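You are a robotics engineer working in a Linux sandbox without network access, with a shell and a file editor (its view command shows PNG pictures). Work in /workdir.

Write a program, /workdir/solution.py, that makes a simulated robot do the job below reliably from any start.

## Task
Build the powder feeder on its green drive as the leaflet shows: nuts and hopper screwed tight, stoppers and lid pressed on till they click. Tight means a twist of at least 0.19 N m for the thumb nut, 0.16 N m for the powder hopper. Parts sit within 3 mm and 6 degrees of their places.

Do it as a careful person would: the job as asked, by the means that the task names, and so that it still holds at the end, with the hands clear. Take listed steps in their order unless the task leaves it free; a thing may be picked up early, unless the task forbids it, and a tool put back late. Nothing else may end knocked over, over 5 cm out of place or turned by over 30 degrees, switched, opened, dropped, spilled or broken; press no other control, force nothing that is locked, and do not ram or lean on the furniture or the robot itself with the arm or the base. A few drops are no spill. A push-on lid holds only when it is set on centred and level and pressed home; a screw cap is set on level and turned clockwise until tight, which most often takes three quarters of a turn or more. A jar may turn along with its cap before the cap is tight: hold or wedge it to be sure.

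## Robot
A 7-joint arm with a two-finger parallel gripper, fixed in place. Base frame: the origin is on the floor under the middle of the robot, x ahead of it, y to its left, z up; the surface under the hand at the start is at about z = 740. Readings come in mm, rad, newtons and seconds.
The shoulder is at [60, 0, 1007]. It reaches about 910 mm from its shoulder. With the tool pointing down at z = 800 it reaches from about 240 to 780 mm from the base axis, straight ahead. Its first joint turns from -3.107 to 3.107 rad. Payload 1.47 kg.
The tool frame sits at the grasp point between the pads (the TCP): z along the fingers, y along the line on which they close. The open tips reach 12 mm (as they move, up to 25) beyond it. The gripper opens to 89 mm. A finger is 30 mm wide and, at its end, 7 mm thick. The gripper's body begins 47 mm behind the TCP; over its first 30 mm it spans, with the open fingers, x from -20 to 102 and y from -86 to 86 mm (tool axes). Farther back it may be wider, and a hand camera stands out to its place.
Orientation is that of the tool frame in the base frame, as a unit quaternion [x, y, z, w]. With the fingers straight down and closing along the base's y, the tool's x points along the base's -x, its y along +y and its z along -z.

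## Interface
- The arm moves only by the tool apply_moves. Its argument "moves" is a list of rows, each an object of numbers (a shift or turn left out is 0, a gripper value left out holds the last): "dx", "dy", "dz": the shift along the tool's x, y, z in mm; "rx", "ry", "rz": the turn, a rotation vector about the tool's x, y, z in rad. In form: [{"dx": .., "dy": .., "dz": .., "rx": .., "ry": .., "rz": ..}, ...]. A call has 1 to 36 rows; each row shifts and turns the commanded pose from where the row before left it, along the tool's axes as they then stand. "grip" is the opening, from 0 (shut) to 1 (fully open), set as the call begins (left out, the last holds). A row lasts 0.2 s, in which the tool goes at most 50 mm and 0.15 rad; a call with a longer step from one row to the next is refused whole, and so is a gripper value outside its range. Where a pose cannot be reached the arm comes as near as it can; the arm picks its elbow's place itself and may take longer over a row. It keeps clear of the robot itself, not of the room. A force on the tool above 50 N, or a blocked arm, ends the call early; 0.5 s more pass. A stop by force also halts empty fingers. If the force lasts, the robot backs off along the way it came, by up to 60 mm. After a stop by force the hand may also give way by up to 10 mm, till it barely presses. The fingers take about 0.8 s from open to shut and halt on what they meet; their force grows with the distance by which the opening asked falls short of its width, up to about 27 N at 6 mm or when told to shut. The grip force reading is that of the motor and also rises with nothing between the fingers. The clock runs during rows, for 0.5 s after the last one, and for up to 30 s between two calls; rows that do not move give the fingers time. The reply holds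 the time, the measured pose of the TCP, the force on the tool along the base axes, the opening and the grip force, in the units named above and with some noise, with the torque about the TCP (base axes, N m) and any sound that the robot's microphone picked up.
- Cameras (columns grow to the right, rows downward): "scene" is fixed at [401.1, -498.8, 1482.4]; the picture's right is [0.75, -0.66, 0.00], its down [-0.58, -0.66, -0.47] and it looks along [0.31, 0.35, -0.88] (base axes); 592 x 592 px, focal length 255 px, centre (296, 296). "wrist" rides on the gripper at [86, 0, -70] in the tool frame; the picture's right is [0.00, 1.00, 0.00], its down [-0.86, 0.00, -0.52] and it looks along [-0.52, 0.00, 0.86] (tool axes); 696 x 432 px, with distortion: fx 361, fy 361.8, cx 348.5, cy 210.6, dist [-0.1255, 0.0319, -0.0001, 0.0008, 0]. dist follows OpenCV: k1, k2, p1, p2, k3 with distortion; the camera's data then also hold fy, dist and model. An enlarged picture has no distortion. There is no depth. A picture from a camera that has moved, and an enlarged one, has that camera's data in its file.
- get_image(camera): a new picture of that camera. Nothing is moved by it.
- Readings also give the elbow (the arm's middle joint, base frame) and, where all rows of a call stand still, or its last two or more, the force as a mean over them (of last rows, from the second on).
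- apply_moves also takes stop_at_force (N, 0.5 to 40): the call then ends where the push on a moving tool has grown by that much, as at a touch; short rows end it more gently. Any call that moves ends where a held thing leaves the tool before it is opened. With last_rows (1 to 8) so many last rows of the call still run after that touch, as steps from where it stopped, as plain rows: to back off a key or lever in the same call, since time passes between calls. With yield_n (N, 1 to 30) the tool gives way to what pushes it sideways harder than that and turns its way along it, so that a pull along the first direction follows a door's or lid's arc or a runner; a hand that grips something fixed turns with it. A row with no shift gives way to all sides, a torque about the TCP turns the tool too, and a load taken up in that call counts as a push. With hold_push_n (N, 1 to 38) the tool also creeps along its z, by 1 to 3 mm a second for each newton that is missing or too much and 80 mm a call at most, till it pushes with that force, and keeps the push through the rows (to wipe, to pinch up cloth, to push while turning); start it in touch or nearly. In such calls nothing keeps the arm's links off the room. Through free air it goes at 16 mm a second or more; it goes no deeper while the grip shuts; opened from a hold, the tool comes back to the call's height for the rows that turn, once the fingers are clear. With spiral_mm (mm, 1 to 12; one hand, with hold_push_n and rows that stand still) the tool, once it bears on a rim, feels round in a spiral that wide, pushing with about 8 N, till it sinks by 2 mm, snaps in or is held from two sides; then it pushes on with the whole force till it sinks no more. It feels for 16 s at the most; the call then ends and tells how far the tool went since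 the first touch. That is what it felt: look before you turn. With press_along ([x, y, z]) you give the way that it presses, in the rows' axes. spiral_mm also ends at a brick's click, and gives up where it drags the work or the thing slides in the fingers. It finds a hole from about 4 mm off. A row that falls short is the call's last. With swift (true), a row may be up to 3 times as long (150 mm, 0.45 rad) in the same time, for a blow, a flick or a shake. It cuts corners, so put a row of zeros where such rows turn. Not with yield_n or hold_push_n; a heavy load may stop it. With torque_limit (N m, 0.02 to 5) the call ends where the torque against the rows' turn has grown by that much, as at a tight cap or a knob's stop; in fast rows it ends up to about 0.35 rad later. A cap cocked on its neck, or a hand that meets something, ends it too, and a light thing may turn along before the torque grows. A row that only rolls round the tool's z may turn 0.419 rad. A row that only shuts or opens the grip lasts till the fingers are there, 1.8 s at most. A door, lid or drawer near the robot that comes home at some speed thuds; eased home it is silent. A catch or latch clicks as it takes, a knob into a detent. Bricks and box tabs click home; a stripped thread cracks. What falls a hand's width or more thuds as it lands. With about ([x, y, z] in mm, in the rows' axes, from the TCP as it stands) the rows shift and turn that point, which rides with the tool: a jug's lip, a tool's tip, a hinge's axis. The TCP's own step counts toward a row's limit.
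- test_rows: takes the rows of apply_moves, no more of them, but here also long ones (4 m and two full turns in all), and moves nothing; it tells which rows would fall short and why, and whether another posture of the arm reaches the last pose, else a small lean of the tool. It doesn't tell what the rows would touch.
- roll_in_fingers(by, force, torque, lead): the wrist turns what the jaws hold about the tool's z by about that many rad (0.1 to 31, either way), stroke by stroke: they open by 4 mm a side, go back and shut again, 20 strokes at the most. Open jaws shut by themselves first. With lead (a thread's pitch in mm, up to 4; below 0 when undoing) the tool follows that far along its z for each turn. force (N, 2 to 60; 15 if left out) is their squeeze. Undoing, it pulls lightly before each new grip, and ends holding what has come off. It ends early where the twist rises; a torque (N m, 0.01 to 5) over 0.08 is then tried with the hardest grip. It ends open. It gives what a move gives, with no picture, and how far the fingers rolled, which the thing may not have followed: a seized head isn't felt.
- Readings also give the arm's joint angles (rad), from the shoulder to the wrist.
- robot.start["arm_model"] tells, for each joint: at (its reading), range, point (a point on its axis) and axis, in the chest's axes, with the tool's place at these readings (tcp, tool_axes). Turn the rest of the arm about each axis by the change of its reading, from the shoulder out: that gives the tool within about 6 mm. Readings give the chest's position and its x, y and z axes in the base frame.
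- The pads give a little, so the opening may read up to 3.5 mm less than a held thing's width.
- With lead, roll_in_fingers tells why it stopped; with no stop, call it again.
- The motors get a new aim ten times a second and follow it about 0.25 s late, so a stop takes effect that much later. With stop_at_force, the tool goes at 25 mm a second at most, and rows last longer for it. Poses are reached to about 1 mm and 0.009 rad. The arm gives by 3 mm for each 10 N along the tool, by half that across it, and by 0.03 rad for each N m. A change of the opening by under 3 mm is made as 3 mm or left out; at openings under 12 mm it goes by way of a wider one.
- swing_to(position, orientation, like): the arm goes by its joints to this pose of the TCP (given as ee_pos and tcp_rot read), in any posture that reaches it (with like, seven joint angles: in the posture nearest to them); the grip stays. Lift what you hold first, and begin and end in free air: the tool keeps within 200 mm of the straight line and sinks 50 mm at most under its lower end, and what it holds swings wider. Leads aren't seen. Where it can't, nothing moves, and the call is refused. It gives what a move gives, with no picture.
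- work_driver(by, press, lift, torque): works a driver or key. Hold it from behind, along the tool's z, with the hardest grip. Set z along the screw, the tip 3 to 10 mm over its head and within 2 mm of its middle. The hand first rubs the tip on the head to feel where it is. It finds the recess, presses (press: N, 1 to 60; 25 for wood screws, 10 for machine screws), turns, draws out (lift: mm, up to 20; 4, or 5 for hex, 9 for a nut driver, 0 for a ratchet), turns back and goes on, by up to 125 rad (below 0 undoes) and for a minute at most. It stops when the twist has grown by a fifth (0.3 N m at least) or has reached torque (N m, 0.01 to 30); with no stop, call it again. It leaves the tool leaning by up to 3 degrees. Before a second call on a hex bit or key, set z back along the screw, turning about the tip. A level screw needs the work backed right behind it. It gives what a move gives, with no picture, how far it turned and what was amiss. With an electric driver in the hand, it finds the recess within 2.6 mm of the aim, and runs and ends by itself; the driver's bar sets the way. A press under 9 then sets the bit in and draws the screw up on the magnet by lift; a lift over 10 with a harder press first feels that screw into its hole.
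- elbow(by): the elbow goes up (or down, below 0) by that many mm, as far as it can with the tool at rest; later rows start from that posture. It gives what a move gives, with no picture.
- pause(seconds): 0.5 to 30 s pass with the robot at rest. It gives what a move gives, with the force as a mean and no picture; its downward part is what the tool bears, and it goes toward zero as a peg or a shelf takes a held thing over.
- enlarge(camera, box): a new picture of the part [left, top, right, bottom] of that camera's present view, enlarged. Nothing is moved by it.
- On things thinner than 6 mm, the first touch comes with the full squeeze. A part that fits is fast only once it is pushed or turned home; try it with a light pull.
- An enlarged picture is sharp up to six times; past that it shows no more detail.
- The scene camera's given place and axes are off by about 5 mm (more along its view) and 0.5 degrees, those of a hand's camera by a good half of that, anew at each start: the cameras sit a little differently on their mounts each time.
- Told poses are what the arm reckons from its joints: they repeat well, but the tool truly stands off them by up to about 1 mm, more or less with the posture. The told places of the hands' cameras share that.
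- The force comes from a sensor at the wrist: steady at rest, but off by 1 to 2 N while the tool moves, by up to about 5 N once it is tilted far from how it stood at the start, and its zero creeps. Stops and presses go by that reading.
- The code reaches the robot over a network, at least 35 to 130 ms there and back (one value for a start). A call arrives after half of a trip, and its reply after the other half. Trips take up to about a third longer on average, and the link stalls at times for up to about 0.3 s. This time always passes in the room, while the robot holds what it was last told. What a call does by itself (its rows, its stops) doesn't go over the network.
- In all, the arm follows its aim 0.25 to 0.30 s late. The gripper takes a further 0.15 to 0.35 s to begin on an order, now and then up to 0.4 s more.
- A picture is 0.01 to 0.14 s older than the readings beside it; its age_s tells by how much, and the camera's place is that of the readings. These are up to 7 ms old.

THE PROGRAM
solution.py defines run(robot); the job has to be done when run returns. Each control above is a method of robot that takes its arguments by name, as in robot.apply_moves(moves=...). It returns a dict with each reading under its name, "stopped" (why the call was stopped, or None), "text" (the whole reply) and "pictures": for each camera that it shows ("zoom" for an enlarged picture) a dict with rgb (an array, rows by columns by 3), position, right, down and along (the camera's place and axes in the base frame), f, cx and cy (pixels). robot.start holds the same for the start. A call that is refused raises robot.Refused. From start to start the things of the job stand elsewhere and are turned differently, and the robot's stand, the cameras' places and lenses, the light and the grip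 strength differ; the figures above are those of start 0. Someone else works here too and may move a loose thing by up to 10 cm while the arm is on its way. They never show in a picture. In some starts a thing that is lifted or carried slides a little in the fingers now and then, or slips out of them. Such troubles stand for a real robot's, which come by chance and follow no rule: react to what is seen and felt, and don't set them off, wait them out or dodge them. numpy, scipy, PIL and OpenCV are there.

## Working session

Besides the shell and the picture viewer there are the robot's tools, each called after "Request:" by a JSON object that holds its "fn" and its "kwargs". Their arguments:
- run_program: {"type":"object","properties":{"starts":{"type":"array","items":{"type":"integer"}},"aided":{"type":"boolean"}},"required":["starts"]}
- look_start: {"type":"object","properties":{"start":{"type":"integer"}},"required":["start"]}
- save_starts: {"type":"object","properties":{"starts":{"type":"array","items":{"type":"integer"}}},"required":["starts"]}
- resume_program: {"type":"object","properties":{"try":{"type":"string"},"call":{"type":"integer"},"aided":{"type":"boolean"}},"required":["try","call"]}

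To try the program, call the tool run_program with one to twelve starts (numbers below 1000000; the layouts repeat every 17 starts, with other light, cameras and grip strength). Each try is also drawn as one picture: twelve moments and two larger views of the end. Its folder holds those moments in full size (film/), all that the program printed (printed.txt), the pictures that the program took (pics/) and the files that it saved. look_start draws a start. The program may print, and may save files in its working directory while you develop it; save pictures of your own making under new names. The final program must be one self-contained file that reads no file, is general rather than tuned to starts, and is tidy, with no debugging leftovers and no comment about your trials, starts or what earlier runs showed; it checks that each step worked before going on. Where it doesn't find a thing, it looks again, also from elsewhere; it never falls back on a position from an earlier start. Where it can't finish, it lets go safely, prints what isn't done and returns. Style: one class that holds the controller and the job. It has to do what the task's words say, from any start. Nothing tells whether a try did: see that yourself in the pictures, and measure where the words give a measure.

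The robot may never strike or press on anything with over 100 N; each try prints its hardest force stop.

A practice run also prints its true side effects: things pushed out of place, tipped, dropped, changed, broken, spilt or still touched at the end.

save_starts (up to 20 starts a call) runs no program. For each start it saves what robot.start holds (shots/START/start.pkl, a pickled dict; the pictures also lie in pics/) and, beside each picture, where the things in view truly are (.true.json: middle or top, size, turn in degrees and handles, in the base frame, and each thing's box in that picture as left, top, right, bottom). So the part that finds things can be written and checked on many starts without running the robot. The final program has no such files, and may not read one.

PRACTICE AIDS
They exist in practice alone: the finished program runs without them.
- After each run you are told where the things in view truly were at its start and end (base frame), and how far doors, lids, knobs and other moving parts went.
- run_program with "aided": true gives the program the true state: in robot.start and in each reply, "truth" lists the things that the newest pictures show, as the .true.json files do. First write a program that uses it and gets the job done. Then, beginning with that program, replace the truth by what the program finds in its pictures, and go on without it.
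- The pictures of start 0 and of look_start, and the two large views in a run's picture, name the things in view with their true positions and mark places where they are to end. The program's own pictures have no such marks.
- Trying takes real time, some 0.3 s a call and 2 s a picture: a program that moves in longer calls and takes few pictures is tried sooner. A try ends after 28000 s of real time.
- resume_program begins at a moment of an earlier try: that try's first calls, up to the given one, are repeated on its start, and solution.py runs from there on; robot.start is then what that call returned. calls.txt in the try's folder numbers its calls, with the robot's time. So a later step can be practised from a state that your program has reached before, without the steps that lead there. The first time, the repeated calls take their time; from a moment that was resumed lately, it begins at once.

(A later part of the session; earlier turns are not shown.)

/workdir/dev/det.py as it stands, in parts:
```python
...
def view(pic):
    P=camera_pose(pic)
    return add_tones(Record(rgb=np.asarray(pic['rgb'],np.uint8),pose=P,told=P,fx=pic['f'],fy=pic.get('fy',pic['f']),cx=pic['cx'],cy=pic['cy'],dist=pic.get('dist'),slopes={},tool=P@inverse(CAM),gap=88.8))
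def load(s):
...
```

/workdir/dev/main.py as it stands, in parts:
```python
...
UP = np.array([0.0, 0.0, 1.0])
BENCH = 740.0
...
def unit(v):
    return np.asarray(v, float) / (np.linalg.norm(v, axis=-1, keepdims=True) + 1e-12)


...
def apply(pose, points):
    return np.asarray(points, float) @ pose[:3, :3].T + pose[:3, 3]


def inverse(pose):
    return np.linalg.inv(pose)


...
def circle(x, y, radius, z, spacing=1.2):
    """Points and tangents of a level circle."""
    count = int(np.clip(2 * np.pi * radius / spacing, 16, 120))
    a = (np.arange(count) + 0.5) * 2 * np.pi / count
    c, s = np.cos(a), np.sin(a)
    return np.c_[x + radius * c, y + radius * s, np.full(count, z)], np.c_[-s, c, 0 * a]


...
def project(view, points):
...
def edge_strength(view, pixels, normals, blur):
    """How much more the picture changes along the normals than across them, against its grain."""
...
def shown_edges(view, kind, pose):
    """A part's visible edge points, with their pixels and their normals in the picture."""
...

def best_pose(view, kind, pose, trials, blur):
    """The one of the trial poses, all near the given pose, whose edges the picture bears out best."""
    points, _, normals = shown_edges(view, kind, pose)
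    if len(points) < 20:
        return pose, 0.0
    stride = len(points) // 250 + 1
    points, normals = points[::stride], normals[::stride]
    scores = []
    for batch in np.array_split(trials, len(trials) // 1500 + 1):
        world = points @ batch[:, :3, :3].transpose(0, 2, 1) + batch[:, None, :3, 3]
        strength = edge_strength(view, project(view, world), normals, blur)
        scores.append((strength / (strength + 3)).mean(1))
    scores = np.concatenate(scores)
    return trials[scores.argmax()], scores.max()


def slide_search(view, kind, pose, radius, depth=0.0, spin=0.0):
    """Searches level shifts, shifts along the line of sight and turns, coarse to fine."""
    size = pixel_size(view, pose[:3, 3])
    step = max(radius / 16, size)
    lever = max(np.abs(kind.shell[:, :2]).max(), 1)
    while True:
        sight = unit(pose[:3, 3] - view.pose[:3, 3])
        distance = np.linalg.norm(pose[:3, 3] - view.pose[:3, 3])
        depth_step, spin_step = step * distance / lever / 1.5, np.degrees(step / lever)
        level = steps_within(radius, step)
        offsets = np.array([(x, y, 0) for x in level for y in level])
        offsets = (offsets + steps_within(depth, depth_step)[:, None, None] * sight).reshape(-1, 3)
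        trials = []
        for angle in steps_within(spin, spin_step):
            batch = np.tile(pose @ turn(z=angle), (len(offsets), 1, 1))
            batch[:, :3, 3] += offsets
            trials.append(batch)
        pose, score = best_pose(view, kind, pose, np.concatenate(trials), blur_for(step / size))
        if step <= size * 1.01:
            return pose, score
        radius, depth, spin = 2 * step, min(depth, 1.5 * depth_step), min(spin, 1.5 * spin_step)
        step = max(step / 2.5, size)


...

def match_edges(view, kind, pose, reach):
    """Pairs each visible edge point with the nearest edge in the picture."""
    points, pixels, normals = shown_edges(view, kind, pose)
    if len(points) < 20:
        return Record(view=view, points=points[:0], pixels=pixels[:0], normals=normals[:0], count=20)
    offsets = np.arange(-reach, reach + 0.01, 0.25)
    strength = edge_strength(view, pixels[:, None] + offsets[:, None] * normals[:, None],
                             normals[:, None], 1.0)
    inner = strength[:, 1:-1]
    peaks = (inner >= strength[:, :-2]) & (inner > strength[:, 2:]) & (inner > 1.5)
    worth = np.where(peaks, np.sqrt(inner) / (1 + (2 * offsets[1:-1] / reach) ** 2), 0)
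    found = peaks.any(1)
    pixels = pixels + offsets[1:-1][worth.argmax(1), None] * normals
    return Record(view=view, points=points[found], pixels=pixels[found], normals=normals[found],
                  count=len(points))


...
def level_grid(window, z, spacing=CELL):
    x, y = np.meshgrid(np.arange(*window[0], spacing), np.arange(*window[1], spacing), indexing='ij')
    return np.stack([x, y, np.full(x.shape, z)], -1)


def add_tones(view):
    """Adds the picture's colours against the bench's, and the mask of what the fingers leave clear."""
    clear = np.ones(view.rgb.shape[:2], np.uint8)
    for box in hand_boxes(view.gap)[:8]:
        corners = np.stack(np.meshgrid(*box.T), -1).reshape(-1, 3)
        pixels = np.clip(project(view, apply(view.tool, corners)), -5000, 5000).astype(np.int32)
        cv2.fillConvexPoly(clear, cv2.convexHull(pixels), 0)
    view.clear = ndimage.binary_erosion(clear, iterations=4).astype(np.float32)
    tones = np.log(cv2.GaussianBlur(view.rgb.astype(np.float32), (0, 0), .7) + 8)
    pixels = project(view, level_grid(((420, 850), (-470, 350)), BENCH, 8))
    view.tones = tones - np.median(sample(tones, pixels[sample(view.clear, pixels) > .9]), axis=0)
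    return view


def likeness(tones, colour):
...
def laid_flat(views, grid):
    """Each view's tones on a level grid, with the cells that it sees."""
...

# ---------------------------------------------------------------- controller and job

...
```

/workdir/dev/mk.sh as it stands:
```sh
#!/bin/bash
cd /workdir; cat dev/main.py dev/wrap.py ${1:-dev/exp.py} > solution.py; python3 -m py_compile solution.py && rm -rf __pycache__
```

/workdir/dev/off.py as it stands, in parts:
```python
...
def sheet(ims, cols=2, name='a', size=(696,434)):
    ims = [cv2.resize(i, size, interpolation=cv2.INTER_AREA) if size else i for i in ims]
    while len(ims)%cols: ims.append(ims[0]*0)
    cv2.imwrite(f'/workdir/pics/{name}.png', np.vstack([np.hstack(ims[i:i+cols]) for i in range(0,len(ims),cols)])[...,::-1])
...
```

View /workdir/pics/a.png

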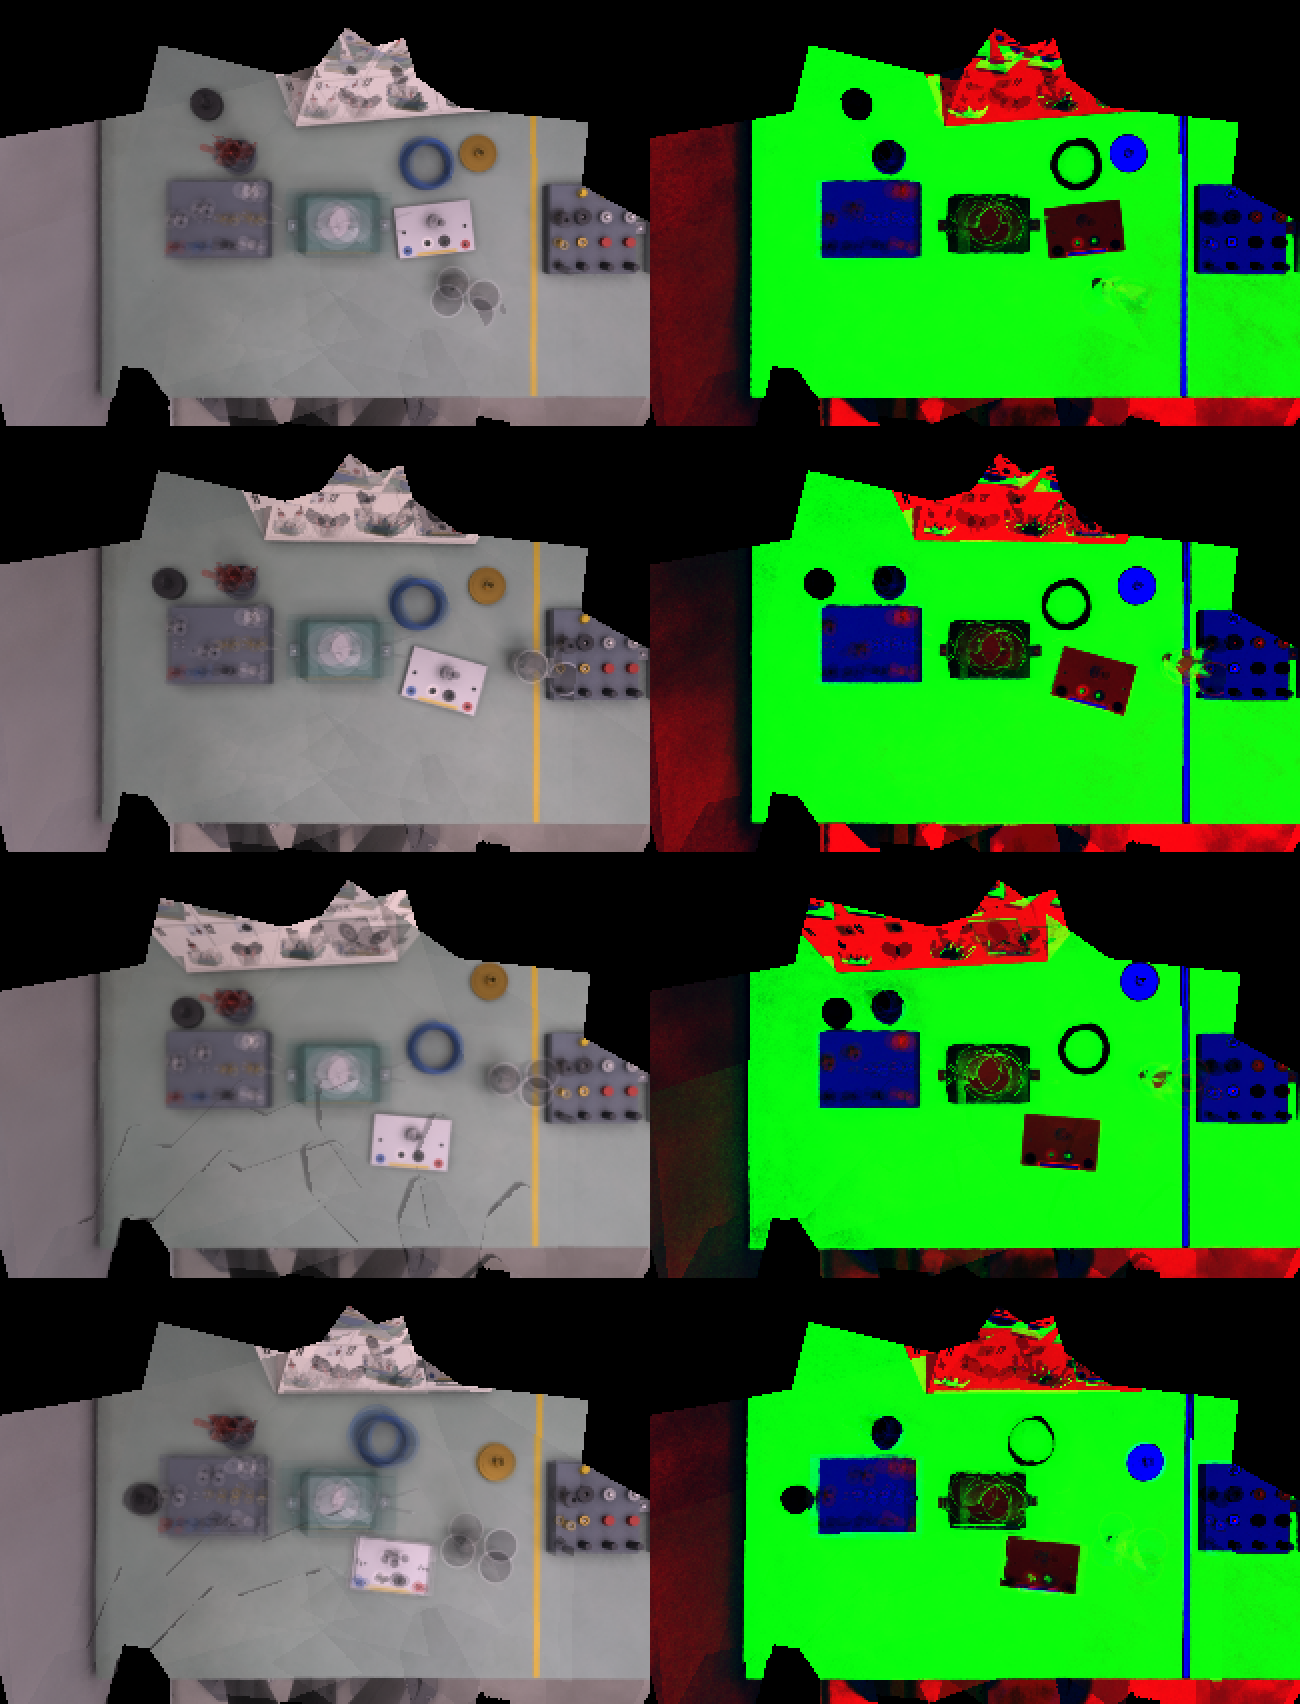

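```bash
cd /workdir && for r in 014 015 016 017 018 019; do echo "== $r"; sed -n '/^def run/,$p' runs/${r}_start0/solution.py; done; dev/lg 017 | cut -c1-260 | head -80
```

```text
== 014
def run(robot):
    b = Dev(Spy(robot))
    from_truth(b)
    b.calibrate(); b.save('cal')
    D = b.drive.pose
    for k, i, seat, entry in [(THRUST_WASHER, 0, D @ shift(z=3.5), 20), (DISC, 0, D @ shift(z=7.5), 16), (RING, 0, D, 14), (COVER, 0, D @ shift(16, 0, 26), 28),
         (BRASS_WASHER, 0, D @ shift(0, 61, 34), 20), (BRASS_WASHER, 1, D @ shift(0, -61, 34), 20)]:
        t = get(b, k, i)
        if not b.pick(t): return
        if b.put(seat, entry) > 3: return
        b.release(seat); b.measure(t); t.pose = seat; b.save(k.name.split()[-1]+str(i))
    t = get(b, NUT)
    b.pick(t); b.save('nut')
== 015
def run(robot):
    b = resumed('/workdir/runs/014_start0/state_nut.pkl', robot)
    D = b.drive.pose; seat = D @ shift(0, 61, 38)
    place = b.plan_place(seat)
    b.travel(shift(z=32) @ place); b.look_in_hand(); place = b.plan_place(seat)
    b.settle(shift(z=19) @ place)
    left = b.lower(place, 5); log('left', left)
    b.view_part(NUT, b.tool() @ b.grip, 15); b.save('onstud')
    for i in range(4):
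        r = b.command('roll_in_fingers', by=12.0, force=15, torque=0.22, lead=1.0)
        b.goal = b.tool()
        b.view_part(NUT, b.tool() @ b.grip, 15)
        log('left', b.tool()[2, 3] - place[2, 3], r['moment'])
        if r['stopped']: break
== 016
def run(robot):
    b = resumed('/workdir/runs/015_start0/state_onstud.pkl', robot)
    D = b.drive.pose; A = D @ shift(0, 61, 38); B = D @ shift(0, -61, 38)
    t = b.held; h = b.height_over(NUT, A, 6.4); b.held = None; t.pose = A @ shift(z=h)
    for i in range(5):
        if h < 1.2: break
        b.roll(min(h - 0.8, 3) * 2 * np.pi, 0.1, 1.0)
        b.straddle(NUT, A, max(h - 3, .8)); h = b.height_over(NUT, A, max(h - 3, .8))
    t.pose = A @ shift(z=h); b.follow([shift(z=30) @ b.goal]); truths(b, 'nut', 'cover', 'brass w')
    t = get(b, NUT, 1); b.pick(t)
    place = b.plan_place(B)
    b.travel(shift(z=32) @ place); b.look_in_hand(); place = b.plan_place(B)
    b.settle(shift(z=19) @ place)
    left = b.lower(place, 5); log('left', left)
    h = b.height_over(NUT, B, 6.4); b.held = None; t.pose = B
    for i in range(5):
        tight = b.roll(19, 0.24, 1.0)
        b.straddle(NUT, B, max(h - 3, 0)); h = b.height_over(NUT, B, max(h - 3, 0))
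        if tight: break
    b.follow([shift(z=30) @ b.goal]); truths(b, 'nut', 'cover', 'brass w')
    for S in (A, B):
        b.straddle(NUT, S, 0); b.roll(19, 0.24, 1.0); b.straddle(NUT, S, 0); b.height_over(NUT, S, 0)
        b.follow([shift(z=30) @ b.goal])
    b.travel(b.viewpoint(D[:3, 3], 300, lean=15), 88); truths(b, 'nut', 'cover', 'brass w')
    b.save('nuts')
== 017
def run(robot):
    b = resumed('/workdir/runs/015_start0/state_onstud.pkl', robot); b.robot.n = 192
    D = b.drive.pose; A = D @ shift(0, 61, 38); B = D @ shift(0, -61, 38)
    t = b.held; b.held = None; t.pose = A; b.unwind()
    b.straddle(NUT, A, .8); h = b.height_over(NUT, A, .8)
    b.follow([shift(z=30) @ b.goal])
    t = get(b, NUT, 1); b.pick(t)
    place = b.plan_place(B)
    b.travel(shift(z=32) @ place); b.look_in_hand(); place = b.plan_place(B)
    b.settle(shift(z=19) @ place)
    left = b.lower(place, 5); log('left', left)
    h = b.height_over(NUT, B, 6.4); b.held = None; t.pose = B
    for i in range(5):
        tight = b.roll(22, 0.24, 1.0)
        b.straddle(NUT, B, max(h - 3.5, 0)); h = b.height_over(NUT, B, max(h - 3.5, 0))
        if tight: break
    b.follow([shift(z=30) @ b.goal]); truths(b, 'nut', 'cover', 'brass w')
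    for S in (A, B):
        b.straddle(NUT, S, 0); b.roll(19, 0.24, 1.0); b.straddle(NUT, S, 0); b.height_over(NUT, S, 0)
        b.follow([shift(z=30) @ b.goal])
    b.travel(b.viewpoint(D[:3, 3], 300, lean=15), 88); truths(b, 'nut', 'cover', 'brass w')
    b.save('nuts')
== 018
def run(robot):
    b = resumed('/workdir/runs/017_start0/state_nuts.pkl', robot)
    D = b.drive.pose; C = get(b, COVER).pose
    for c in ('black', 'white'):
        t = get(b, SHOES[c]); seat = C @ shift(*SHOE_HOLES[c], 8 - 21.5)
        if not b.pick(t): return
        left = b.put(seat, 22)
        if left > 5: return
        b.release(seat @ shift(z=left)); b.measure(t)
    truths(b, 'shoe'); b.save('shoes')
    for c in ('red', 'blue'):
        t = get(b, STOPPERS[c]); seat = C @ shift(*STOPPER_HOLES[c], 8 - 14)
        if not b.pick(t): return
        place = b.plan_place(seat); b.travel(shift(z=29) @ place); b.look_in_hand(); place = b.plan_place(seat)
        b.settle(shift(z=17) @ place)
        log('left', b.lower(place, 4)); b.view_part(t.kind, b.tool() @ b.grip, 12)
        for f in (10, 18, 26):
            b.feel_down(14, f, step=1); log('left', b.tool()[2, 3] - place[2, 3]); b.view_part(t.kind, b.tool() @ b.grip, 12)
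        b.release(b.tool() @ b.grip); b.measure(t)
    truths(b, 'stopper'); b.save('stoppers')
    t = get(b, HOPPER); b.pick(t); b.save('hopper')
== 019
def run(robot):
    b = resumed('/workdir/runs/018_start0/state_hopper.pkl', robot)
    D = b.drive.pose; C = get(b, COVER).pose
    t = b.held; seat = C @ shift(z=8)
    place = b.plan_place(seat); b.travel(shift(z=45) @ place); b.look_in_hand(); place = b.plan_place(seat)
    b.settle(shift(z=19) @ place)
    h = b.lower(place, 5); log('left', h)
    h = b.height_over(HOPPER, seat, h); b.held = None; t.pose = seat
    for i in range(6):
        tight = b.roll(8, 0.21, 2.0)
        b.straddle(HOPPER, seat, max(h - 2, 0)); h = b.height_over(HOPPER, seat, max(h - 2, 0))
        if tight: break
    t.pose = seat = seat @ shift(z=h)
    b.follow([shift(z=45) @ b.goal], step=15); truths(b, 'hopper'); b.measure(t); b.save('screwed')
    t = get(b, STIRRER)
    if not b.pick(t): return
    s = seat @ shift(z=8); place = b.plan_place(s); b.travel(shift(z=105) @ place); b.look_in_hand(); place = b.plan_place(s)
    b.settle(shift(z=65) @ place); b.look_in_hand()
    h = b.lower(place, 4); log('left', h); b.look_in_hand()
    b.release(s @ shift(z=h)); truths(b, 'stirrer', 'hopper'); b.measure(t); b.save('stirrer')
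    t = get(b, LID)
    if not b.pick(t): return
    s = seat @ shift(z=84); place = b.plan_place(s); b.travel(shift(z=55) @ place); b.look_in_hand(); place = b.plan_place(s)
    b.settle(shift(z=38) @ place); b.look_in_hand()
    h = b.lower(place, 4); log('left', h); b.look_in_hand()
    b.release(s @ shift(z=h)); truths(b, 'stirrer', 'hopper'); b.measure(t); b.save('lid')
    p = shift(*apply(s, (0, 0, 34 + h + 24))) @ downward(b.bearing(s[:3, 3]))
    b.travel(shift(z=15) @ p, 0); b.settle(shift(z=5) @ p)
    for f in (4, 12, 20, 30):
        b.feel_down(22, f)
        if 'heard' in b.state['text']: break
    b.follow([shift(z=40) @ b.goal]); truths(b, 'stirrer', 'hopper'); b.measure(t)
    b.travel(b.viewpoint(D[:3, 3] + 60 * UP, 300, lean=-10), 88); truths(b, 'stirrer', 'hopper'); b.save('end')
 #193 {10} [649.9 -19.8 850.1] F [0.4 0. 0.3] Mz 0.0 gap 38.1 
 #194 elbow {'by': 150} [649.7 -19.3 850.8] F [0.3 0.2 0.6] Mz 0.0 gap 38.1 out of reach, approached as far as the arm can: row 1
 #195 {6} [649.7 -20.6 850.4] F [0.4 0.1 0.2] Mz 0.0 gap 38.1 
 #196 {2} [649.6 -20.4 850.5] F [0.3 0.3 0.3] Mz 0.01 gap 38.1 
 #197 {3} [650.5 -19.6 850.5] F [0.2 0.2 0.6] Mz 0.0 gap 38.1 
 #198 {3} [649.5 -20.2 850.5] F [0.3 0.1 0.3] Mz 0.0 gap 38.1 
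height thumb nut [-0.13 0.3 -0.08] [0. 0.15 0.06] 0.67 0.21
 #200 {1} [649.2 -20. 879.9] F [0.1 0.3 0.4] Mz 0.01 gap 38.1 
 #201 {9, 'grip': 0.42} [595.5 178.1 861.9] F [0.3 0. 0.3] Mz 0.0 gap 38.1 
first thumb nut [655.11 198.22 761.43] 0.93
 #203 {5} [655.2 197.9 820.6] F [0. 0.1 0.2] Mz 0.0 gap 38.1 
second thumb nut [654.83 198.37 760.91] [655.04 198.32 761.15] 0.0 0.68 0.17
grasp [655.04 198.32 793.64] 18.43 0.0
 #205 {4, 'grip': 0.42} [655.1 197.9 820.4] F [0. 0.2 0.1] Mz 0.0 gap 38.1 
 #206 {3} [655.5 198.6 807.4] F [0.3 0. 0.3] Mz 0.0 gap 38.1 
 #207 {3} [655. 197.6 807.7] F [0. 0.1 0.3] Mz 0.0 gap 38.1 
 #208 {3} [655.6 198.5 807.5] F [0. 0.1 0.2] Mz 0.01 gap 38.1 
 #209 {3} [654.9 198.9 807.8] F [0.3 0.2 0.4] Mz 0.0 gap 38.1 
 #210 {7, 'stop_at_force': 5} [654.8 198.6 794.4] F [-0.6 0.3 1.9] Mz -0.01 gap 38.1 
 #211 {4, 'grip': 0.0} [655.2 198.5 795.2] F [ 0.3 -0.3 3.5] Mz 0.0 gap 24.3 
in hand thumb nut [-1.26 -0.06 1.4 ] [ 0.23 -0.79 -0. ] 0.72
in hand thumb nut [ 0.38 -0.01 0. ] [0. 0. 0.] 0.56
 #213 {6} [654.9 198.4 825.5] F [ 0.2 -0.1 -0.2] Mz 0.0 gap 24.3 
in hand thumb nut [-1.31 0.01 1.38] [ 0.12 -0.91 -0. ] 0.72
in hand thumb nut [ 0.34 -0.01 0. ] [ 0. -0. 0.] 0.58
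 #215 {25} [ 649.8 -141.9 882.4] F [0. 0.1 0. ] Mz 0.0 gap 24.3 
in hand thumb nut [-1.22 -0.1 1.29] [ 0.39 -1.14 -0.01] 0.69
in hand thumb nut [ 0.39 -0.03 -0. ] [0. 0. 0.] 0.57
 #217 {3} [ 650.2 -142.2 870.3] F [ 0. -0.1 0. ] Mz 0.0 gap 24.3 
 #218 {3} [ 649.2 -141.4 870.2] F [ 0.7 0. -0.1] Mz 0.01 gap 24.3 
 #219 {22, 'stop_at_force': 5} [ 649.5 -141.8 857.2] F [0.8 0.4 0.6] Mz 0.02 gap 24.3 stopped in row 17: TOUCH
 #220 {9, 'stop_at_force': 5} [ 649.5 -141.8 857.2] F [0.6 0.2 0.7] Mz 0.02 gap 24.3 stopped in row 5: TOUCH
left 6.35
height thumb nut [-0.52 0.11 5.3 ] [0. 0.01 5.85] 0.67 0.01
 (real s 59.07 )
 #222 roll_in_fingers {'by': 22.0, 'force': 15, 'torque': 0.24, 'lead': 1.0} [ 649.9 -142.1 854.1] F [ 0.2 -0.2 0.4] Mz 0.01 gap 37.5 | fingers rolled: 18.85 | strokes: 7
 #223 {12} [ 649.8 -142.1 853.9] F [0.1 0.1 0.5] Mz 0.0 gap 37.5 
 #224 {2} [ 649.6 -142. 852.8] F [0.1 0. 0.4] Mz 0.0 gap 37.5 
 #225 {2} [ 649.7 -142. 852.8] F [ 0.2 -0.1 0.4] Mz 0.01 gap 37.5 
height thumb nut [0.1 0.1 2.64] [0.01 0.06 2.56] 0.63 0.08
 (real s 66.58 )
 #227 roll_in_fingers {'by': 22.0, 'force': 15, 'torque': 0.24, 'lead': 1.0} [ 649.4 -141.8 850.8] F [0.4 0. 0.4] Mz 0.01 gap 37.5 | fingers rolled: 18.85 | strokes: 7
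 #228 {12} [ 649.3 -142.1 850.6] F [ 0.2 -0.2 0.5] Mz 0.0 gap 37.5 
 #229 {2} [ 649.6 -142. 850.5] F [ 0. -0.2 0.6] Mz 0.01 gap 37.5 
 #230 {2} [ 649.9 -142.3 850.2] F [ 0.2 -0.1 0.5] Mz 0.01 gap 37.5 
height thumb nut [ 0.25 0.18 -0.37] [ 0.03 0.12 -0.57] 0.67 0.17
 (real s 40.25 )
 #232 roll_in_fingers {'by': 22.0, 'force': 15, 'torque': 0.24, 'lead': 1.0} [ 650. -141.8 850.3] F [ 0.1 -0.4 0.3] Mz 0.01 gap 37.5 | fingers rolled: 3.176 | strokes: 4 | stopped: the twist at the wrist rose to the torque asked for
 #233 {2} [ 649.5 -141.7 850.3] F [ 0.2 -0.6 0.3] Mz 0.01 gap 37.5 
 #234 {1} [ 649.4 -141.8 850.3] F [ 0.1 -0.3 0.3] Mz 0.01 gap 37.5 
 #235 {2} [ 649.4 -141.9 850.3] F [ 0.1 -0.4 0.3] Mz 0.01 gap 37.5 
height thumb nut [ 0.15 0.27 -0.55] [ 0.03 0.14 -0.63] 0.63 0.21
 #237 {1} [ 649.1 -141.4 878.6] F [ 0.1 -0.4 -0.3] Mz 0.0 gap 37.5 
TRUE {'name': 'chamber cover', 'centre': [651.0, -80.0, 818.0], 'size': [152.0, 102.0, 24.0], 'yaw': -90.0, 'tilt': 0, 'foot_top_z': [806.0, 830.0]}
TRUE {'name': 'brass washer', 'centre': [650.0, -19.0, 816.0], 'size': [18.0, 17.0, 4.0], 'yaw': 77.0, 'tilt': 0, 'foot_top_z': [814.0, 818.0]}
TRUE {'name': 'brass washer', 'centre': [650.0, -140.0, 816.0], 'size': [18.0, 17.0, 4.0], 'yaw': 49.0, 'tilt': 0, 'foot_top_z': [814.0, 818.0]}
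TRUE {'name': 'thumb nut', 'centre': [650.0, -19.0, 826.0], 'size': [25.0, 25.0, 17.0], 'yaw': 103.0, 'tilt': 0, 'foot_top_z': [818.0, 835.0]}
TRUE {'name': 'thumb nut', 'centre': [650.0, -141.0, 826.0], 'size': [25.0, 25.0, 17.0], 'yaw': -44.0, 'tilt': 0, 'foot_top_z': [818.0, 835.0]}
TRUE {'name': 'knurled nut', 'centre': [664.0, -511.0, 766.0], 'size': [30.0, 30.0, 16.0], 'yaw': 90.0, 'tilt': 0, 'foot_top_z': [758.0, 774.0]}
 #239 {7, 'grip': 0.42} [650.5 -19.8 874.6] F [ 0.4 -0.3 0.1] Mz 0.01 gap 37.5 
 #240 {4} [650.1 -20. 850.7] F [ 0.3 -0.5 0.4] Mz 0.01 gap 37.5 
 (real s 26.65 )
 #241 roll_in_fingers {'by': 19.0, 'force': 15, 'torque': 0.24, 'lead': 1.0} [650.2 -19.7 851. ] F [ 0.5 -0.3 0.4] Mz 0.01 gap 37.5 | fingers rolled: 0.82 | strokes: 2 | stopped: the twist at the wrist rose to the torque asked for
 #242 {2} [650.2 -19.8 851. ] F [ 0.2 -0.4 0.1] Mz 0.01 gap 37.5 
 #243 {1} [650.1 -19.9 849.7] F [ 0.3 -0.5 0.3] Mz 0.01 gap 37.5 
 #244 {2} [650.1 -19.9 849.8] F [ 0.3 -0.5 0.3] Mz 0.01 gap 37.5 
height thumb nut [-0.29 0.19 -0.68] [ 0. 0.09 -0.38] 0.67 0.13
 #246 {1} [648.8 -19.7 879.1] F [ 0.3 -0.3 -0.1] Mz 0.01 gap 37.5 
 #247 {7, 'grip': 0.42} [ 649.7 -142. 874.5] F [ 0.2 -0.2 0. ] Mz 0.0 gap 37.5 
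 #248 {4} [ 649.5 -141.9 850.3] F [ 0.3 -0.4 0.5] Mz 0.01 gap 37.5 
 (real s 17.18 )
 #249 roll_in_fingers {'by': 19.0, 'force': 15, 'torque': 0.24, 'lead': 1.0} [ 649.2 -141.4 850.4] F [ 0.5 -0.3 0.5] Mz 0.01 gap 37.5 | fingers rolled: 0.017 | strokes: 2 | stopped: the twist at the wrist rose to the torque asked for
 #250 {2} [ 649.1 -141.2 849.9] F [ 0.2 -0.1 0.6] Mz 0.01 gap 37.5 
 #251 {1} [ 649.9 -141.8 850.2] F [ 0.2 -0.4 0.6] Mz 0.0 gap 37.5 
 #252 {2} [ 649.7 -142.1 850.1] F [ 0.2 -0.3 0.5] Mz 0.0 gap 37.5 
height thumb nut [ 0.1 0.33 -0.59] [ 0.04 0.17 -0.61] 0.67 0.25
 #254 {1} [ 649.5 -141.9 880.8] F [ 0.2 -0.4 0.6] Mz 0.01 gap 37.5 
 #255 {6, 'grip': 0.99} [666.9 -84.8 977.5] F [ 0.3 -0.2 0.1] Mz 0.02 gap 87.5 
TRUE {'name': 'chamber cover', 'centre': [651.0, -80.0, 818.0], 'size': [152.0, 102.0, 24.0], 'yaw': -90.0, 'tilt': 0, 'foot_top_z': [806.0, 830.0]}
TRUE {'name': 'brass washer', 'centre': [650.0, -140.0, 816.0], 'size': [18.0, 17.0, 4.0], 'yaw': 49.0, 'tilt': 0, 'foot_top_z': [814.0, 818.0]}
```

```bash
cd /workdir && dev/lg 019 | cut -c1-280 | head -120
```

```text
 (real s 8.13 )
 #380 {30} [665.4 -81.3 955. ] F [ 0.2 -0.1 -1.2] Mz 0.03 gap 54.0 
in hand powder hopper [-1.02 0.55 0.66] [-0.32 -0.24 -0. ] 0.81
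in hand powder hopper [ 0.03 -0. -0. ] [-0. 0. -0.] 0.56
 #382 {4} [665.7 -81.4 929.1] F [ 0.5 -0.2 -0.9] Mz 0.02 gap 54.0 
 #383 {3} [664.7 -80.6 929.7] F [ 0.1 -0.1 -1.4] Mz 0.02 gap 54.0 
 #384 {3} [665.8 -81.3 929.1] F [ 0.3 -0.2 -1.4] Mz 0.02 gap 54.0 
 #385 {3} [665.8 -81.3 929.1] F [ 0.4 -0.2 -1.5] Mz 0.02 gap 54.0 
 (real s 8.52 )
 #386 {23, 'stop_at_force': 5} [666.1 -80.9 914. ] F [0.7 0.2 0.7] Mz 0.03 gap 54.0 stopped in row 20: TOUCH
 #387 {8, 'stop_at_force': 5} [666.1 -80.9 914. ] F [1. 0.4 1. ] Mz 0.03 gap 54.0 stopped in row 6: TOUCH
left 4.71
height powder hopper [0.2 0.05 3.82] [0. 0.03 3.66] 0.8 0.04
 (real s 51.52 )
 #389 roll_in_fingers {'by': 8.0, 'force': 15, 'torque': 0.21, 'lead': 2.0} [666.5 -81.5 912.9] F [ 0.3 -0.1 0.4] Mz 0.02 gap 68.3 | fingers rolled: 7.994 | strokes: 4
 #390 {6} [666.5 -81. 912.7] F [ 0.7 -0.1 0.5] Mz 0.03 gap 68.3 
 #391 {1} [665.7 -81.1 911.2] F [ 0.5 -0.1 0.6] Mz 0.04 gap 68.3 
 #392 {2} [665.4 -81.1 910.8] F [0.2 0. 0.4] Mz 0.03 gap 68.3 
height powder hopper [0.38 0.07 1.92] [0.01 0.06 1.62] 0.81 0.09
 (real s 44.83 )
 #394 roll_in_fingers {'by': 8.0, 'force': 15, 'torque': 0.21, 'lead': 2.0} [666.5 -80.8 909.8] F [ 0.3 -0.3 0.6] Mz 0.02 gap 67.5 | fingers rolled: 4.328 | strokes: 4 | stopped: the twist at the wrist rose to the torque asked for
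 #395 {2} [666.6 -80.8 909.8] F [ 0.2 -0.1 0.5] Mz 0.02 gap 67.5 
 #396 {1} [665.2 -81.1 908.8] F [ 0.3 -0.1 0.3] Mz 0.02 gap 67.5 
 #397 {2} [665.3 -80.9 908.8] F [0.3 0. 0.3] Mz 0.03 gap 67.5 
height powder hopper [0.48 0.07 0.67] [0.01 0.07 0.29] 0.81 0.1
 #399 {3} [665. -80.8 954.4] F [0.4 0.1 0.2] Mz 0.03 gap 67.5 
TRUE {'name': 'powder hopper', 'centre': [667.0, -80.0, 864.0], 'size': [54.0, 54.0, 96.0], 'yaw': -38.0, 'tilt': 0, 'foot_top_z': [816.0, 912.0]}
TRUE {'name': 'hopper lid', 'centre': [891.0, 184.0, 757.0], 'size': [60.0, 60.0, 34.0], 'yaw': 69.0, 'tilt': 0, 'foot_top_z': [740.0, 774.0]}
 #401 {7, 'grip': 1.0} [612.7 -74.5 991.1] F [0.3 0.2 0.2] Mz 0.01 gap 88.8 
first powder hopper [666.48 -81.13 814.5 ] 0.6
 #403 {7} [672.3 -82.3 966.4] F [0.5 0.1 0.6] Mz 0.02 gap 88.8 
second powder hopper [665.96 -80.83 814.25] [666.46 -81.01 814.9 ] -0.13 0.84 0.21
STATE screwed after call 404
 #405 {9, 'grip': 1.0} [731.6 110.5 921.6] F [0.2 0. 0.3] Mz 0.03 gap 88.8 
first stirrer [784.82 118.92 742.88] 0.76
 #407 {5} [783.3 118.9 889. ] F [0.1 0.3 0.4] Mz 0.02 gap 88.8 
second stirrer [784.78 119.14 742.77] [784.8 119.03 742.79] 0.0 0.59 0.16
grasp [783.16 118.76 855.9 ] 9.32 12.0
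 #409 {4, 'grip': 0.27} [783.3 118.9 889.3] F [0.1 0.3 0.4] Mz 0.01 gap 24.0 
 #410 {3} [783.3 118.2 876.1] F [0.4 0. 0.7] Mz 0.03 gap 24.0 
 #411 {3} [783.7 119.1 876.3] F [0.3 0.2 0.5] Mz 0.02 gap 24.0 
 #412 {3} [783. 118.2 876.3] F [ 0.3 -0.2 0.7] Mz 0.03 gap 24.0 
 #413 {3} [783. 119.8 876.3] F [ 0.4 -0.1 0.8] Mz 0.03 gap 24.0 
 #414 {11, 'stop_at_force': 5} [782.9 119. 855.9] F [0.4 0.2 0.5] Mz 0.03 gap 24.0 
 #415 {4, 'grip': 0.0} [782.9 119. 856. ] F [0.2 0.2 0.7] Mz 0.03 gap 11.9 
in hand stirrer [-2.03 0.31 2.73] [0.03 0.31 0.01] 0.48
in hand stirrer [-0.22 0.25 -0.05] [ 0. 0. -0.] 0.34
 #417 {9} [782.6 119.1 911.2] F [0.4 0.1 0.2] Mz 0.03 gap 11.9 
in hand stirrer [-2.14 0.18 1.76] [ 0.1 -0.25 0.02] 0.42
in hand stirrer [0.07 0.25 0.01] [ 0. 0. -0.] 0.3
 #419 {24} [ 663.1 -80.4 1040.2] F [0.4 0. 0.2] Mz 0.04 gap 11.9 
in hand stirrer [-1.94 0.27 1.2 ] [-0. -0.44 0. ] 0.46
in hand stirrer [0.11 0.23 0.02] [-0. 0. 0.] 0.39
 #421 {6} [663.8 -79.7 999.8] F [ 0. -0.1 0.2] Mz 0.03 gap 11.9 
in hand stirrer [-1.77 -0.18 2.33] [0.2 0.23 0.04] 0.48
in hand stirrer [-0.19 0.05 -0.04] [ 0. 0. -0.] 0.33
 #423 {36, 'stop_at_force': 4} [664.6 -79.7 963.5] F [ 0.2 -0.1 0.5] Mz 0.03 gap 11.9 
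 #424 {32, 'stop_at_force': 4} [664.7 -80. 942. ] F [ 0.3 -0.1 1.1] Mz 0.04 gap 11.9 stopped in row 25: TOUCH
 #425 {10, 'stop_at_force': 4} [664.8 -80. 942. ] F [ 0.4 -0.1 1. ] Mz 0.04 gap 11.9 stopped in row 5: TOUCH
left 7.01
in hand stirrer [-0.34 0.05 2.18] [-0.11 1.03 -0.02] 0.33
in hand stirrer [ 0.02 -0.09 0. ] [-0. 0. 0.] 0.33
 #427 {4, 'grip': 0.21} [664.8 -79.9 942. ] F [0.2 0. 0.6] Mz 0.03 gap 18.9 
 #428 {4} [664.3 -79.9 977.8] F [ 0.3 -0.2 0.5] Mz 0.03 gap 18.9 
TRUE {'name': 'stirrer', 'centre': [667.0, -80.0, 881.0], 'size': [44.0, 40.0, 102.0], 'yaw': 50.0, 'tilt': 0, 'foot_top_z': [830.0, 932.0]}
TRUE {'name': 'powder hopper', 'centre': [667.0, -80.0, 864.0], 'size': [54.0, 54.0, 96.0], 'yaw': -38.0, 'tilt': 0, 'foot_top_z': [816.0, 912.0]}
TRUE {'name': 'hopper lid', 'centre': [891.0, 184.0, 757.0], 'size': [60.0, 60.0, 34.0], 'yaw': 69.0, 'tilt': 0, 'foot_top_z': [740.0, 774.0]}
 #430 {7, 'grip': 1.0} [ 611.4 -74.5 1005.9] F [0.4 0.1 0.2] Mz 0.02 gap 88.8 
first stirrer [666.49 -81.06 828.52] 1.0
 #432 {7} [668.6 -82.5 982.1] F [ 0.1 -0.2 0.6] Mz 0.03 gap 88.8 
second stirrer [666.85 -81.1 829.04] [666.51 -81.06 828.59] -0.13 0.55 0.05
STATE stirrer after call 433
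 #434 {12, 'grip': 1.0} [832.9 170.9 853.7] F [ 0.3 -0.1 0.6] Mz 0.04 gap 88.8 
first hopper lid [890.8 182.48 738.36] 0.9
 #436 {7} [884. 181. 819.5] F [0.5 0.1 0.1] Mz 0.03 gap 88.8 
second hopper lid [890.74 182.39 738.49] [890.76 182.44 738.52] 0.0 0.8 0.07
grasp [884.09 180.97 785.24] 12.38 40.0
 #438 {4, 'grip': 0.41} [884. 181. 819.5] F [0.5 0.1 0.1] Mz 0.04 gap 36.7 
 #439 {3} [884.2 181.2 806.3] F [ 0.3 -0.1 0. ] Mz 0.04 gap 36.7 
 #440 {11, 'stop_at_force': 5} [884.7 181. 784.7] F [ 0.2 0. -0.1] Mz 0.03 gap 36.7 
 #441 {4, 'grip': 0.0} [884.7 181.1 784.9] F [0.4 0.2 0.6] Mz 0.01 gap 24.0 
in hand hopper lid [-0.06 0.09 0.13] [-0.2 0.01 -0.17] 0.86
in hand hopper lid [ 0.04 -0.04 0.03] [ 0. -0. 0.] 0.85
 #443 {6} [884.4 181.2 816.7] F [0.5 0.3 0. ] Mz 0.02 gap 24.0 
in hand hopper lid [-0. 0.19 0.17] [-0.28 0.1 -0.24] 0.84
in hand hopper lid [0.07 0.01 0.06] [ 0. -0. -0.] 0.82
 #445 {31} [659.5 -79.7 999.4] F [ 0.1 0. -0.3] Mz 0.03 gap 24.0 
in hand hopper lid [0.01 0.22 0.19] [-0.32 0.14 -0.27] 0.91
in hand hopper lid [0.07 0.02 0.06] [ 0. -0. 0.] 0.89
 #447 {3} [659.8 -79.7 982.4] F [ 0. -0.1 -0.3] Mz 0.04 gap 24.0 
in hand hopper lid [-0.01 0.2 0.19] [-0.32 0.11 -0.27] 0.91
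in hand hopper lid [ 0.07 -0. 0.06] [ 0. -0. 0.] 0.89
 #449 {36, 'stop_at_force': 4} [660.9 -80. 955.4] F [-0.3 0.4 -0.1] Mz -0.01 gap 24.0 stopped in row 29: TOUCH
 #450 {14, 'stop_at_force': 4} [660.8 -80.4 950.7] F [-1.6 0.3 0.5] Mz 0.03 gap 24.0 stopped in row 7: TOUCH
 #451 {10, 'stop_at_force': 4} [660.8 -80.3 950.7] F [-1.4 0.4 0.6] Mz 0.0 gap 24.0 stopped in row 2: TOUCH
left 6.64
in hand hopper lid [-0.1 0.2 0.14] [-0.32 -0.09 -0.27] 0.92
in hand hopper lid [ 0.05 -0. 0.04] [ 0. -0. 0.] 0.9
 #453 {4, 'grip': 0.35} [662.1 -80.1 950.3] F [-0.2 0.3 0.2] Mz 0.0 gap 31.3 
 #454 {4} [662. -80.7 986.2] F [-0.1 0.1 -0.1] Mz 0.02 gap 31.3 
TRUE {'name': 'powder hopper', 'centre': [667.0, -80.0, 864.0], 'size': [54.0, 54.0, 96.0], 'yaw': -38.0, 'tilt': 0, 'foot_top_z': [816.0, 912.0]}
TRUE {'name': 'hopper lid', 'centre': [667.0, -80.0, 922.0], 'size': [60.0, 60.0, 34.0], 'yaw': 50.0, 'tilt': 0, 'foot_top_z': [905.0, 939.0]}
 #456 {7, 'grip': 1.0} [ 612.2 -74.8 1022.4] F [ 0.1 -0.1 0.5] Mz 0.03 gap 88.8 
first hopper lid [666.65 -81.05 903.54] 0.98
 #458 {7} [673.9 -82.8 996. ] F [ 0.1 -0.3 0.8] Mz 0.03 gap 88.8 
second hopper lid [666.58 -80.97 904.16] [666.65 -81.01 904.21] -0.13 0.84 0.09
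STATE lid after call 459
 #460 {4, 'grip': 0.0} [666.1 -81.2 977.2] F [0.1 0. 0.6] Mz 0.02 gap 0.0 
 #461 {3} [666.3 -81.2 967.2] F [ 0.1 -0.5 0.8] Mz 0.03 gap 0.0 
 #462 {3} [665.5 -80.6 967.5] F [ 0.2 -0.5 0.7] Mz 0.03 gap 0.0 
 #463 {22, 'stop_at_force': 4} [666. -80.7 962.5] F [-0.3 -0.2 1.6] Mz 0.03 gap 0.0 stopped in row 9: TOUCH
 #464 {22, 'stop_at_force': 12} [665.9 -80.6 961.4] F [-0.6 -0.2 1.7] Mz 0.03 gap 0.0 heard: snap | stopped in row 12: TOUCH
 #465 {1} [ 666.4 -80.2 1000.1] F [ 0. -0.2 0.7] Mz 0.03 gap 0.0 
TRUE {'name': 'powder hopper', 'centre': [667.0, -80.0, 864.0], 'size': [54.0, 54.0, 96.0], 'yaw': -38.0, 'tilt': 0, 'foot_top_z': [816.0, 912.0]}
TRUE {'name': 'hopper lid', 'centre': [667.0, -80.0, 921.0], 'size': [60.0, 60.0, 34.0], 'yaw': 50.0, 'tilt': 0, 'foot_top_z': [904.0, 938.0]}
 #467 {7, 'grip': 1.0} [ 613.5 -75.5 1023.3] F [0. 0.1 0.5] Mz 0.02 gap 88.8 
first hopper lid [666.26 -81.36 902.65] 0.99
 #469 {7} [673.3 -83.1 996.1] F [ 0.1 -0.2 0.4] Mz 0.03 gap 88.8 
second hopper lid [666.35 -81.1 902.74] [666.28 -81.23 902.67] -0.13 0.83 0.19
 #471 {5, 'grip': 0.99} [ 711. -89.7 1028.7] F [ 0. -0.3 0.5] Mz 0.03 gap 88.8 
```

```bash
cd /workdir && python3 - <<'E'
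s=open('dev/main.py').read()

# ---- general search
a=s.index('def slide_search('); b=s.index('def match_edges(')
s=s[:a]+'''def search(view, kind, pose, shifts=(), turns=()):
    """Searches, coarse to fine, up to the given shifts and turns about the part's top, either way."""
    ranges = np.array([(*v, 0, 0, 0) for v in shifts] + [(0, 0, 0, *v) for v in turns], float)
    while True:
        points, pixels, normals = shown_edges(view, kind, pose)
        if len(points) < 20:
            return pose
        probes = project(view, points @ moved(kind, pose, ranges / 50)[:, :3, :3].transpose(0, 2, 1)
                         + moved(kind, pose, ranges / 50)[:, None, :3, 3])
        spans = 50 * np.percentile(np.abs(((probes - pixels) * normals).sum(-1)), 90, axis=1) + 1e-6
        step = 1.0
        while np.prod(2 * np.round(spans / step) + 1) > 4000:
            step *= 1.15
        amounts = np.stack(np.meshgrid(*(steps_within(1, step / span) for span in spans)), -1)
        trials = moved(kind, pose, amounts.reshape(-1, len(spans)) @ ranges)
        pose = best_pose(view, kind, pose, trials, float(np.clip(2 ** np.round(np.log2(step * .75)), 1, 8)))
        if step == 1:
            return pose
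        ranges = ranges * np.minimum(1.6 * step / spans, 1)[:, None]


def moved(kind, pose, changes):
    """The poses that a part has after these shifts and turns about its top."""
    top = apply(pose, (0, 0, kind.height))
    spins = Rotation.from_rotvec(changes[:, 3:], degrees=True).as_matrix()
    poses = np.tile(np.eye(4), (len(changes), 1, 1))
    poses[:, :3, :3] = spins @ pose[:3, :3]
    poses[:, :3, 3] = top + changes[:, :3] + spins @ (pose[:3, 3] - top)
    return poses


def steps_within(limit, step):
    count = int(limit / step + 0.5)
    return np.arange(-count, count + 1) * step


def sight(view, kind, pose):
    """The direction in which the camera sees a part's top."""
    return unit(apply(pose, (0, 0, kind.height)) - view.pose[:3, 3])


def slide_search(view, kind, pose, radius, depth=0.0, spin=0.0):
    return search(view, kind, pose, [(radius, 0, 0), (0, radius, 0), depth * sight(view, kind, pose)], [spin * UP])


'''+s[b:]
s=s.replace('''        probes = project(view, points @ moved(kind, pose, ranges / 50)[:, :3, :3].transpose(0, 2, 1)
                         + moved(kind, pose, ranges / 50)[:, None, :3, 3])
''','''        probes = project(view, apply_each(moved(kind, pose, ranges / 50), points))
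''')
s=s.replace('''def inverse(pose):''','''def apply_each(poses, points):
    return points @ poses[:, :3, :3].transpose(0, 2, 1) + poses[:, None, :3, 3]


def inverse(pose):''')
a=s.index('def best_pose('); b=s.index('def search(')
s=s[:a]+'''def edge_scores(view, points, normals, trials, blur):
    """How well the picture bears out a part's edge points at each of the trial poses."""
    stride = len(points) // 250 + 1
    scores = []
    for batch in np.array_split(trials, len(trials) // 1500 + 1):
        pixels = project(view, apply_each(batch, points[::stride]))
        strength = edge_strength(view, pixels, normals[::stride], blur)
        scores.append((strength / (strength + 3)).mean(1))
    return np.concatenate(scores)


'''+s[b:]
s=s.replace('''        pose = best_pose(view, kind, pose, trials, float(np.clip(2 ** np.round(np.log2(step * .75)), 1, 8)))
''','''        blur = float(np.clip(2 ** np.round(np.log2(step * .75)), 1, 8))
        pose = trials[edge_scores(view, points, normals, trials, blur).argmax()]
''')
s=s.replace("iterations=4).astype","iterations=10).astype")

# ---- surroundings
a=s.index('# ---------------------------------------------------------------- controller and job')
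s=s[:a]+'''def straight_run(points, least):
    """The longest straight run among some points on the bench, if it has that many of them.

    Gives the points along it and its normal, which points away from the robot.
    """
    if len(points) < least:
        return None
    angles = np.radians(np.arange(0, 360, .5))
    normals = np.c_[np.cos(angles), np.sin(angles), 0 * angles]
    strips = np.maximum(points @ normals.T // 8, 0).astype(int)
    votes = np.array([np.convolve(np.bincount(column, minlength=200), (1, 1))[2:200] for column in strips.T])
    best, strip = np.unravel_index(votes.argmax(), votes.shape)
    run = points[np.abs(points @ normals[best] - 8 * (strip + 2)) < 9]
    if len(run) < least:
        return None
    middle = run.mean(0)
    along = np.linalg.svd(run - middle, full_matrices=False)[2][0]
    reach = (run - middle) @ along
    normal = np.cross(along, UP)
    return middle + np.arange(reach.min() - 20, reach.max() + 20, 12)[:, None] * along, normal * np.sign(normal @ middle)


def surroundings(views):
    """Points of what bounds the work place: the neighbour's side of the yellow line, the leaflet and the wall."""
    bearings = np.radians(np.arange(-65, 65, .6))
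    rays = np.c_[np.cos(bearings), np.sin(bearings), 0 * bearings]
    grid = rays[:, None] * np.arange(350.0, 1120, 4)[:, None] + BENCH * UP
    flat = list(laid_flat(views, grid))
    seen = sum(mask for _, mask in flat)
    bench, paper, yellow = (sum(likeness(tones, colour) * mask for tones, mask in flat) / np.maximum(seen, 1)
                            for colour in ('bench', 'paper', 'brass'))
    patches, _ = ndimage.label(ndimage.binary_opening(bench > .4, np.ones((3, 3)), border_value=1))
    bench = (patches > 0) & (np.bincount(patches.ravel())[patches] > 1500)
    ends = {True: [], False: []}
    for ray in np.flatnonzero(bench.any(1)):
        last = np.flatnonzero(bench[ray])[-1]
        if (seen[ray, last:last + 9] > 0).sum() == 9:
            ends[bool(paper[ray, last + 1:last + 6].max() > .8)].append(grid[ray, last])
    sheets = [np.zeros((1, 3))]
    for points, least, start, slope, extent in (
            (grid[yellow > .5], 80, (15, 60), (1, 0), 200),
            (np.array(ends[True]), 15, (-4, 0), (.57, .82), 330),
            (np.array(ends[False]), 15, (-4, 0), (0, 1), 450)):
        run = straight_run(points, least)
        if run is not None:
            for outward, up in start + np.arange(0, extent, 12)[:, None] * slope:
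                sheets.append(run[0] + outward * run[1] + up * UP)
    return np.vstack(sheets)


'''+s[a:]
open('dev/main.py','w').write(s)
E
cat > /tmp/s.py <<'E'
from det import *
ims=[]
for s in (1,2,4,7,11,13,14,16):
    vs,tp=load(s)
    grid=level_grid(((250,1100),(-700,600)),740,2)
    L=list(laid_flat(vs,grid)); n=sum(m.astype(float) for _,m in L)
    mean=sum(t*m[...,None] for t,m in L)/np.maximum(n,1)[...,None]
    im=np.clip(np.exp(mean)*128*(n>0)[...,None],0,255).astype(np.uint8)
    t0=time.time(); P=surroundings(vs); print(s,len(P),time.time()-t0)
    for x,y,z in P: cv2.circle(im,(int((y+700)/2),int((x-250)/2)),1,(255,0,0) if z!=800 else (0,0,255),-1)
    ims.append(im[::-1,::-1])
sheet(ims,cols=2,size=(650,426))
E
dev/py /tmp/s.py
```

```text
1 851 0.024570941925048828
2 834 0.021708011627197266
4 851 0.02323150634765625
7 834 0.02246832847595215
11 851 0.022641897201538086
13 851 0.022635936737060547
14 851 0.022841215133666992
16 851 0.022407054901123047
```

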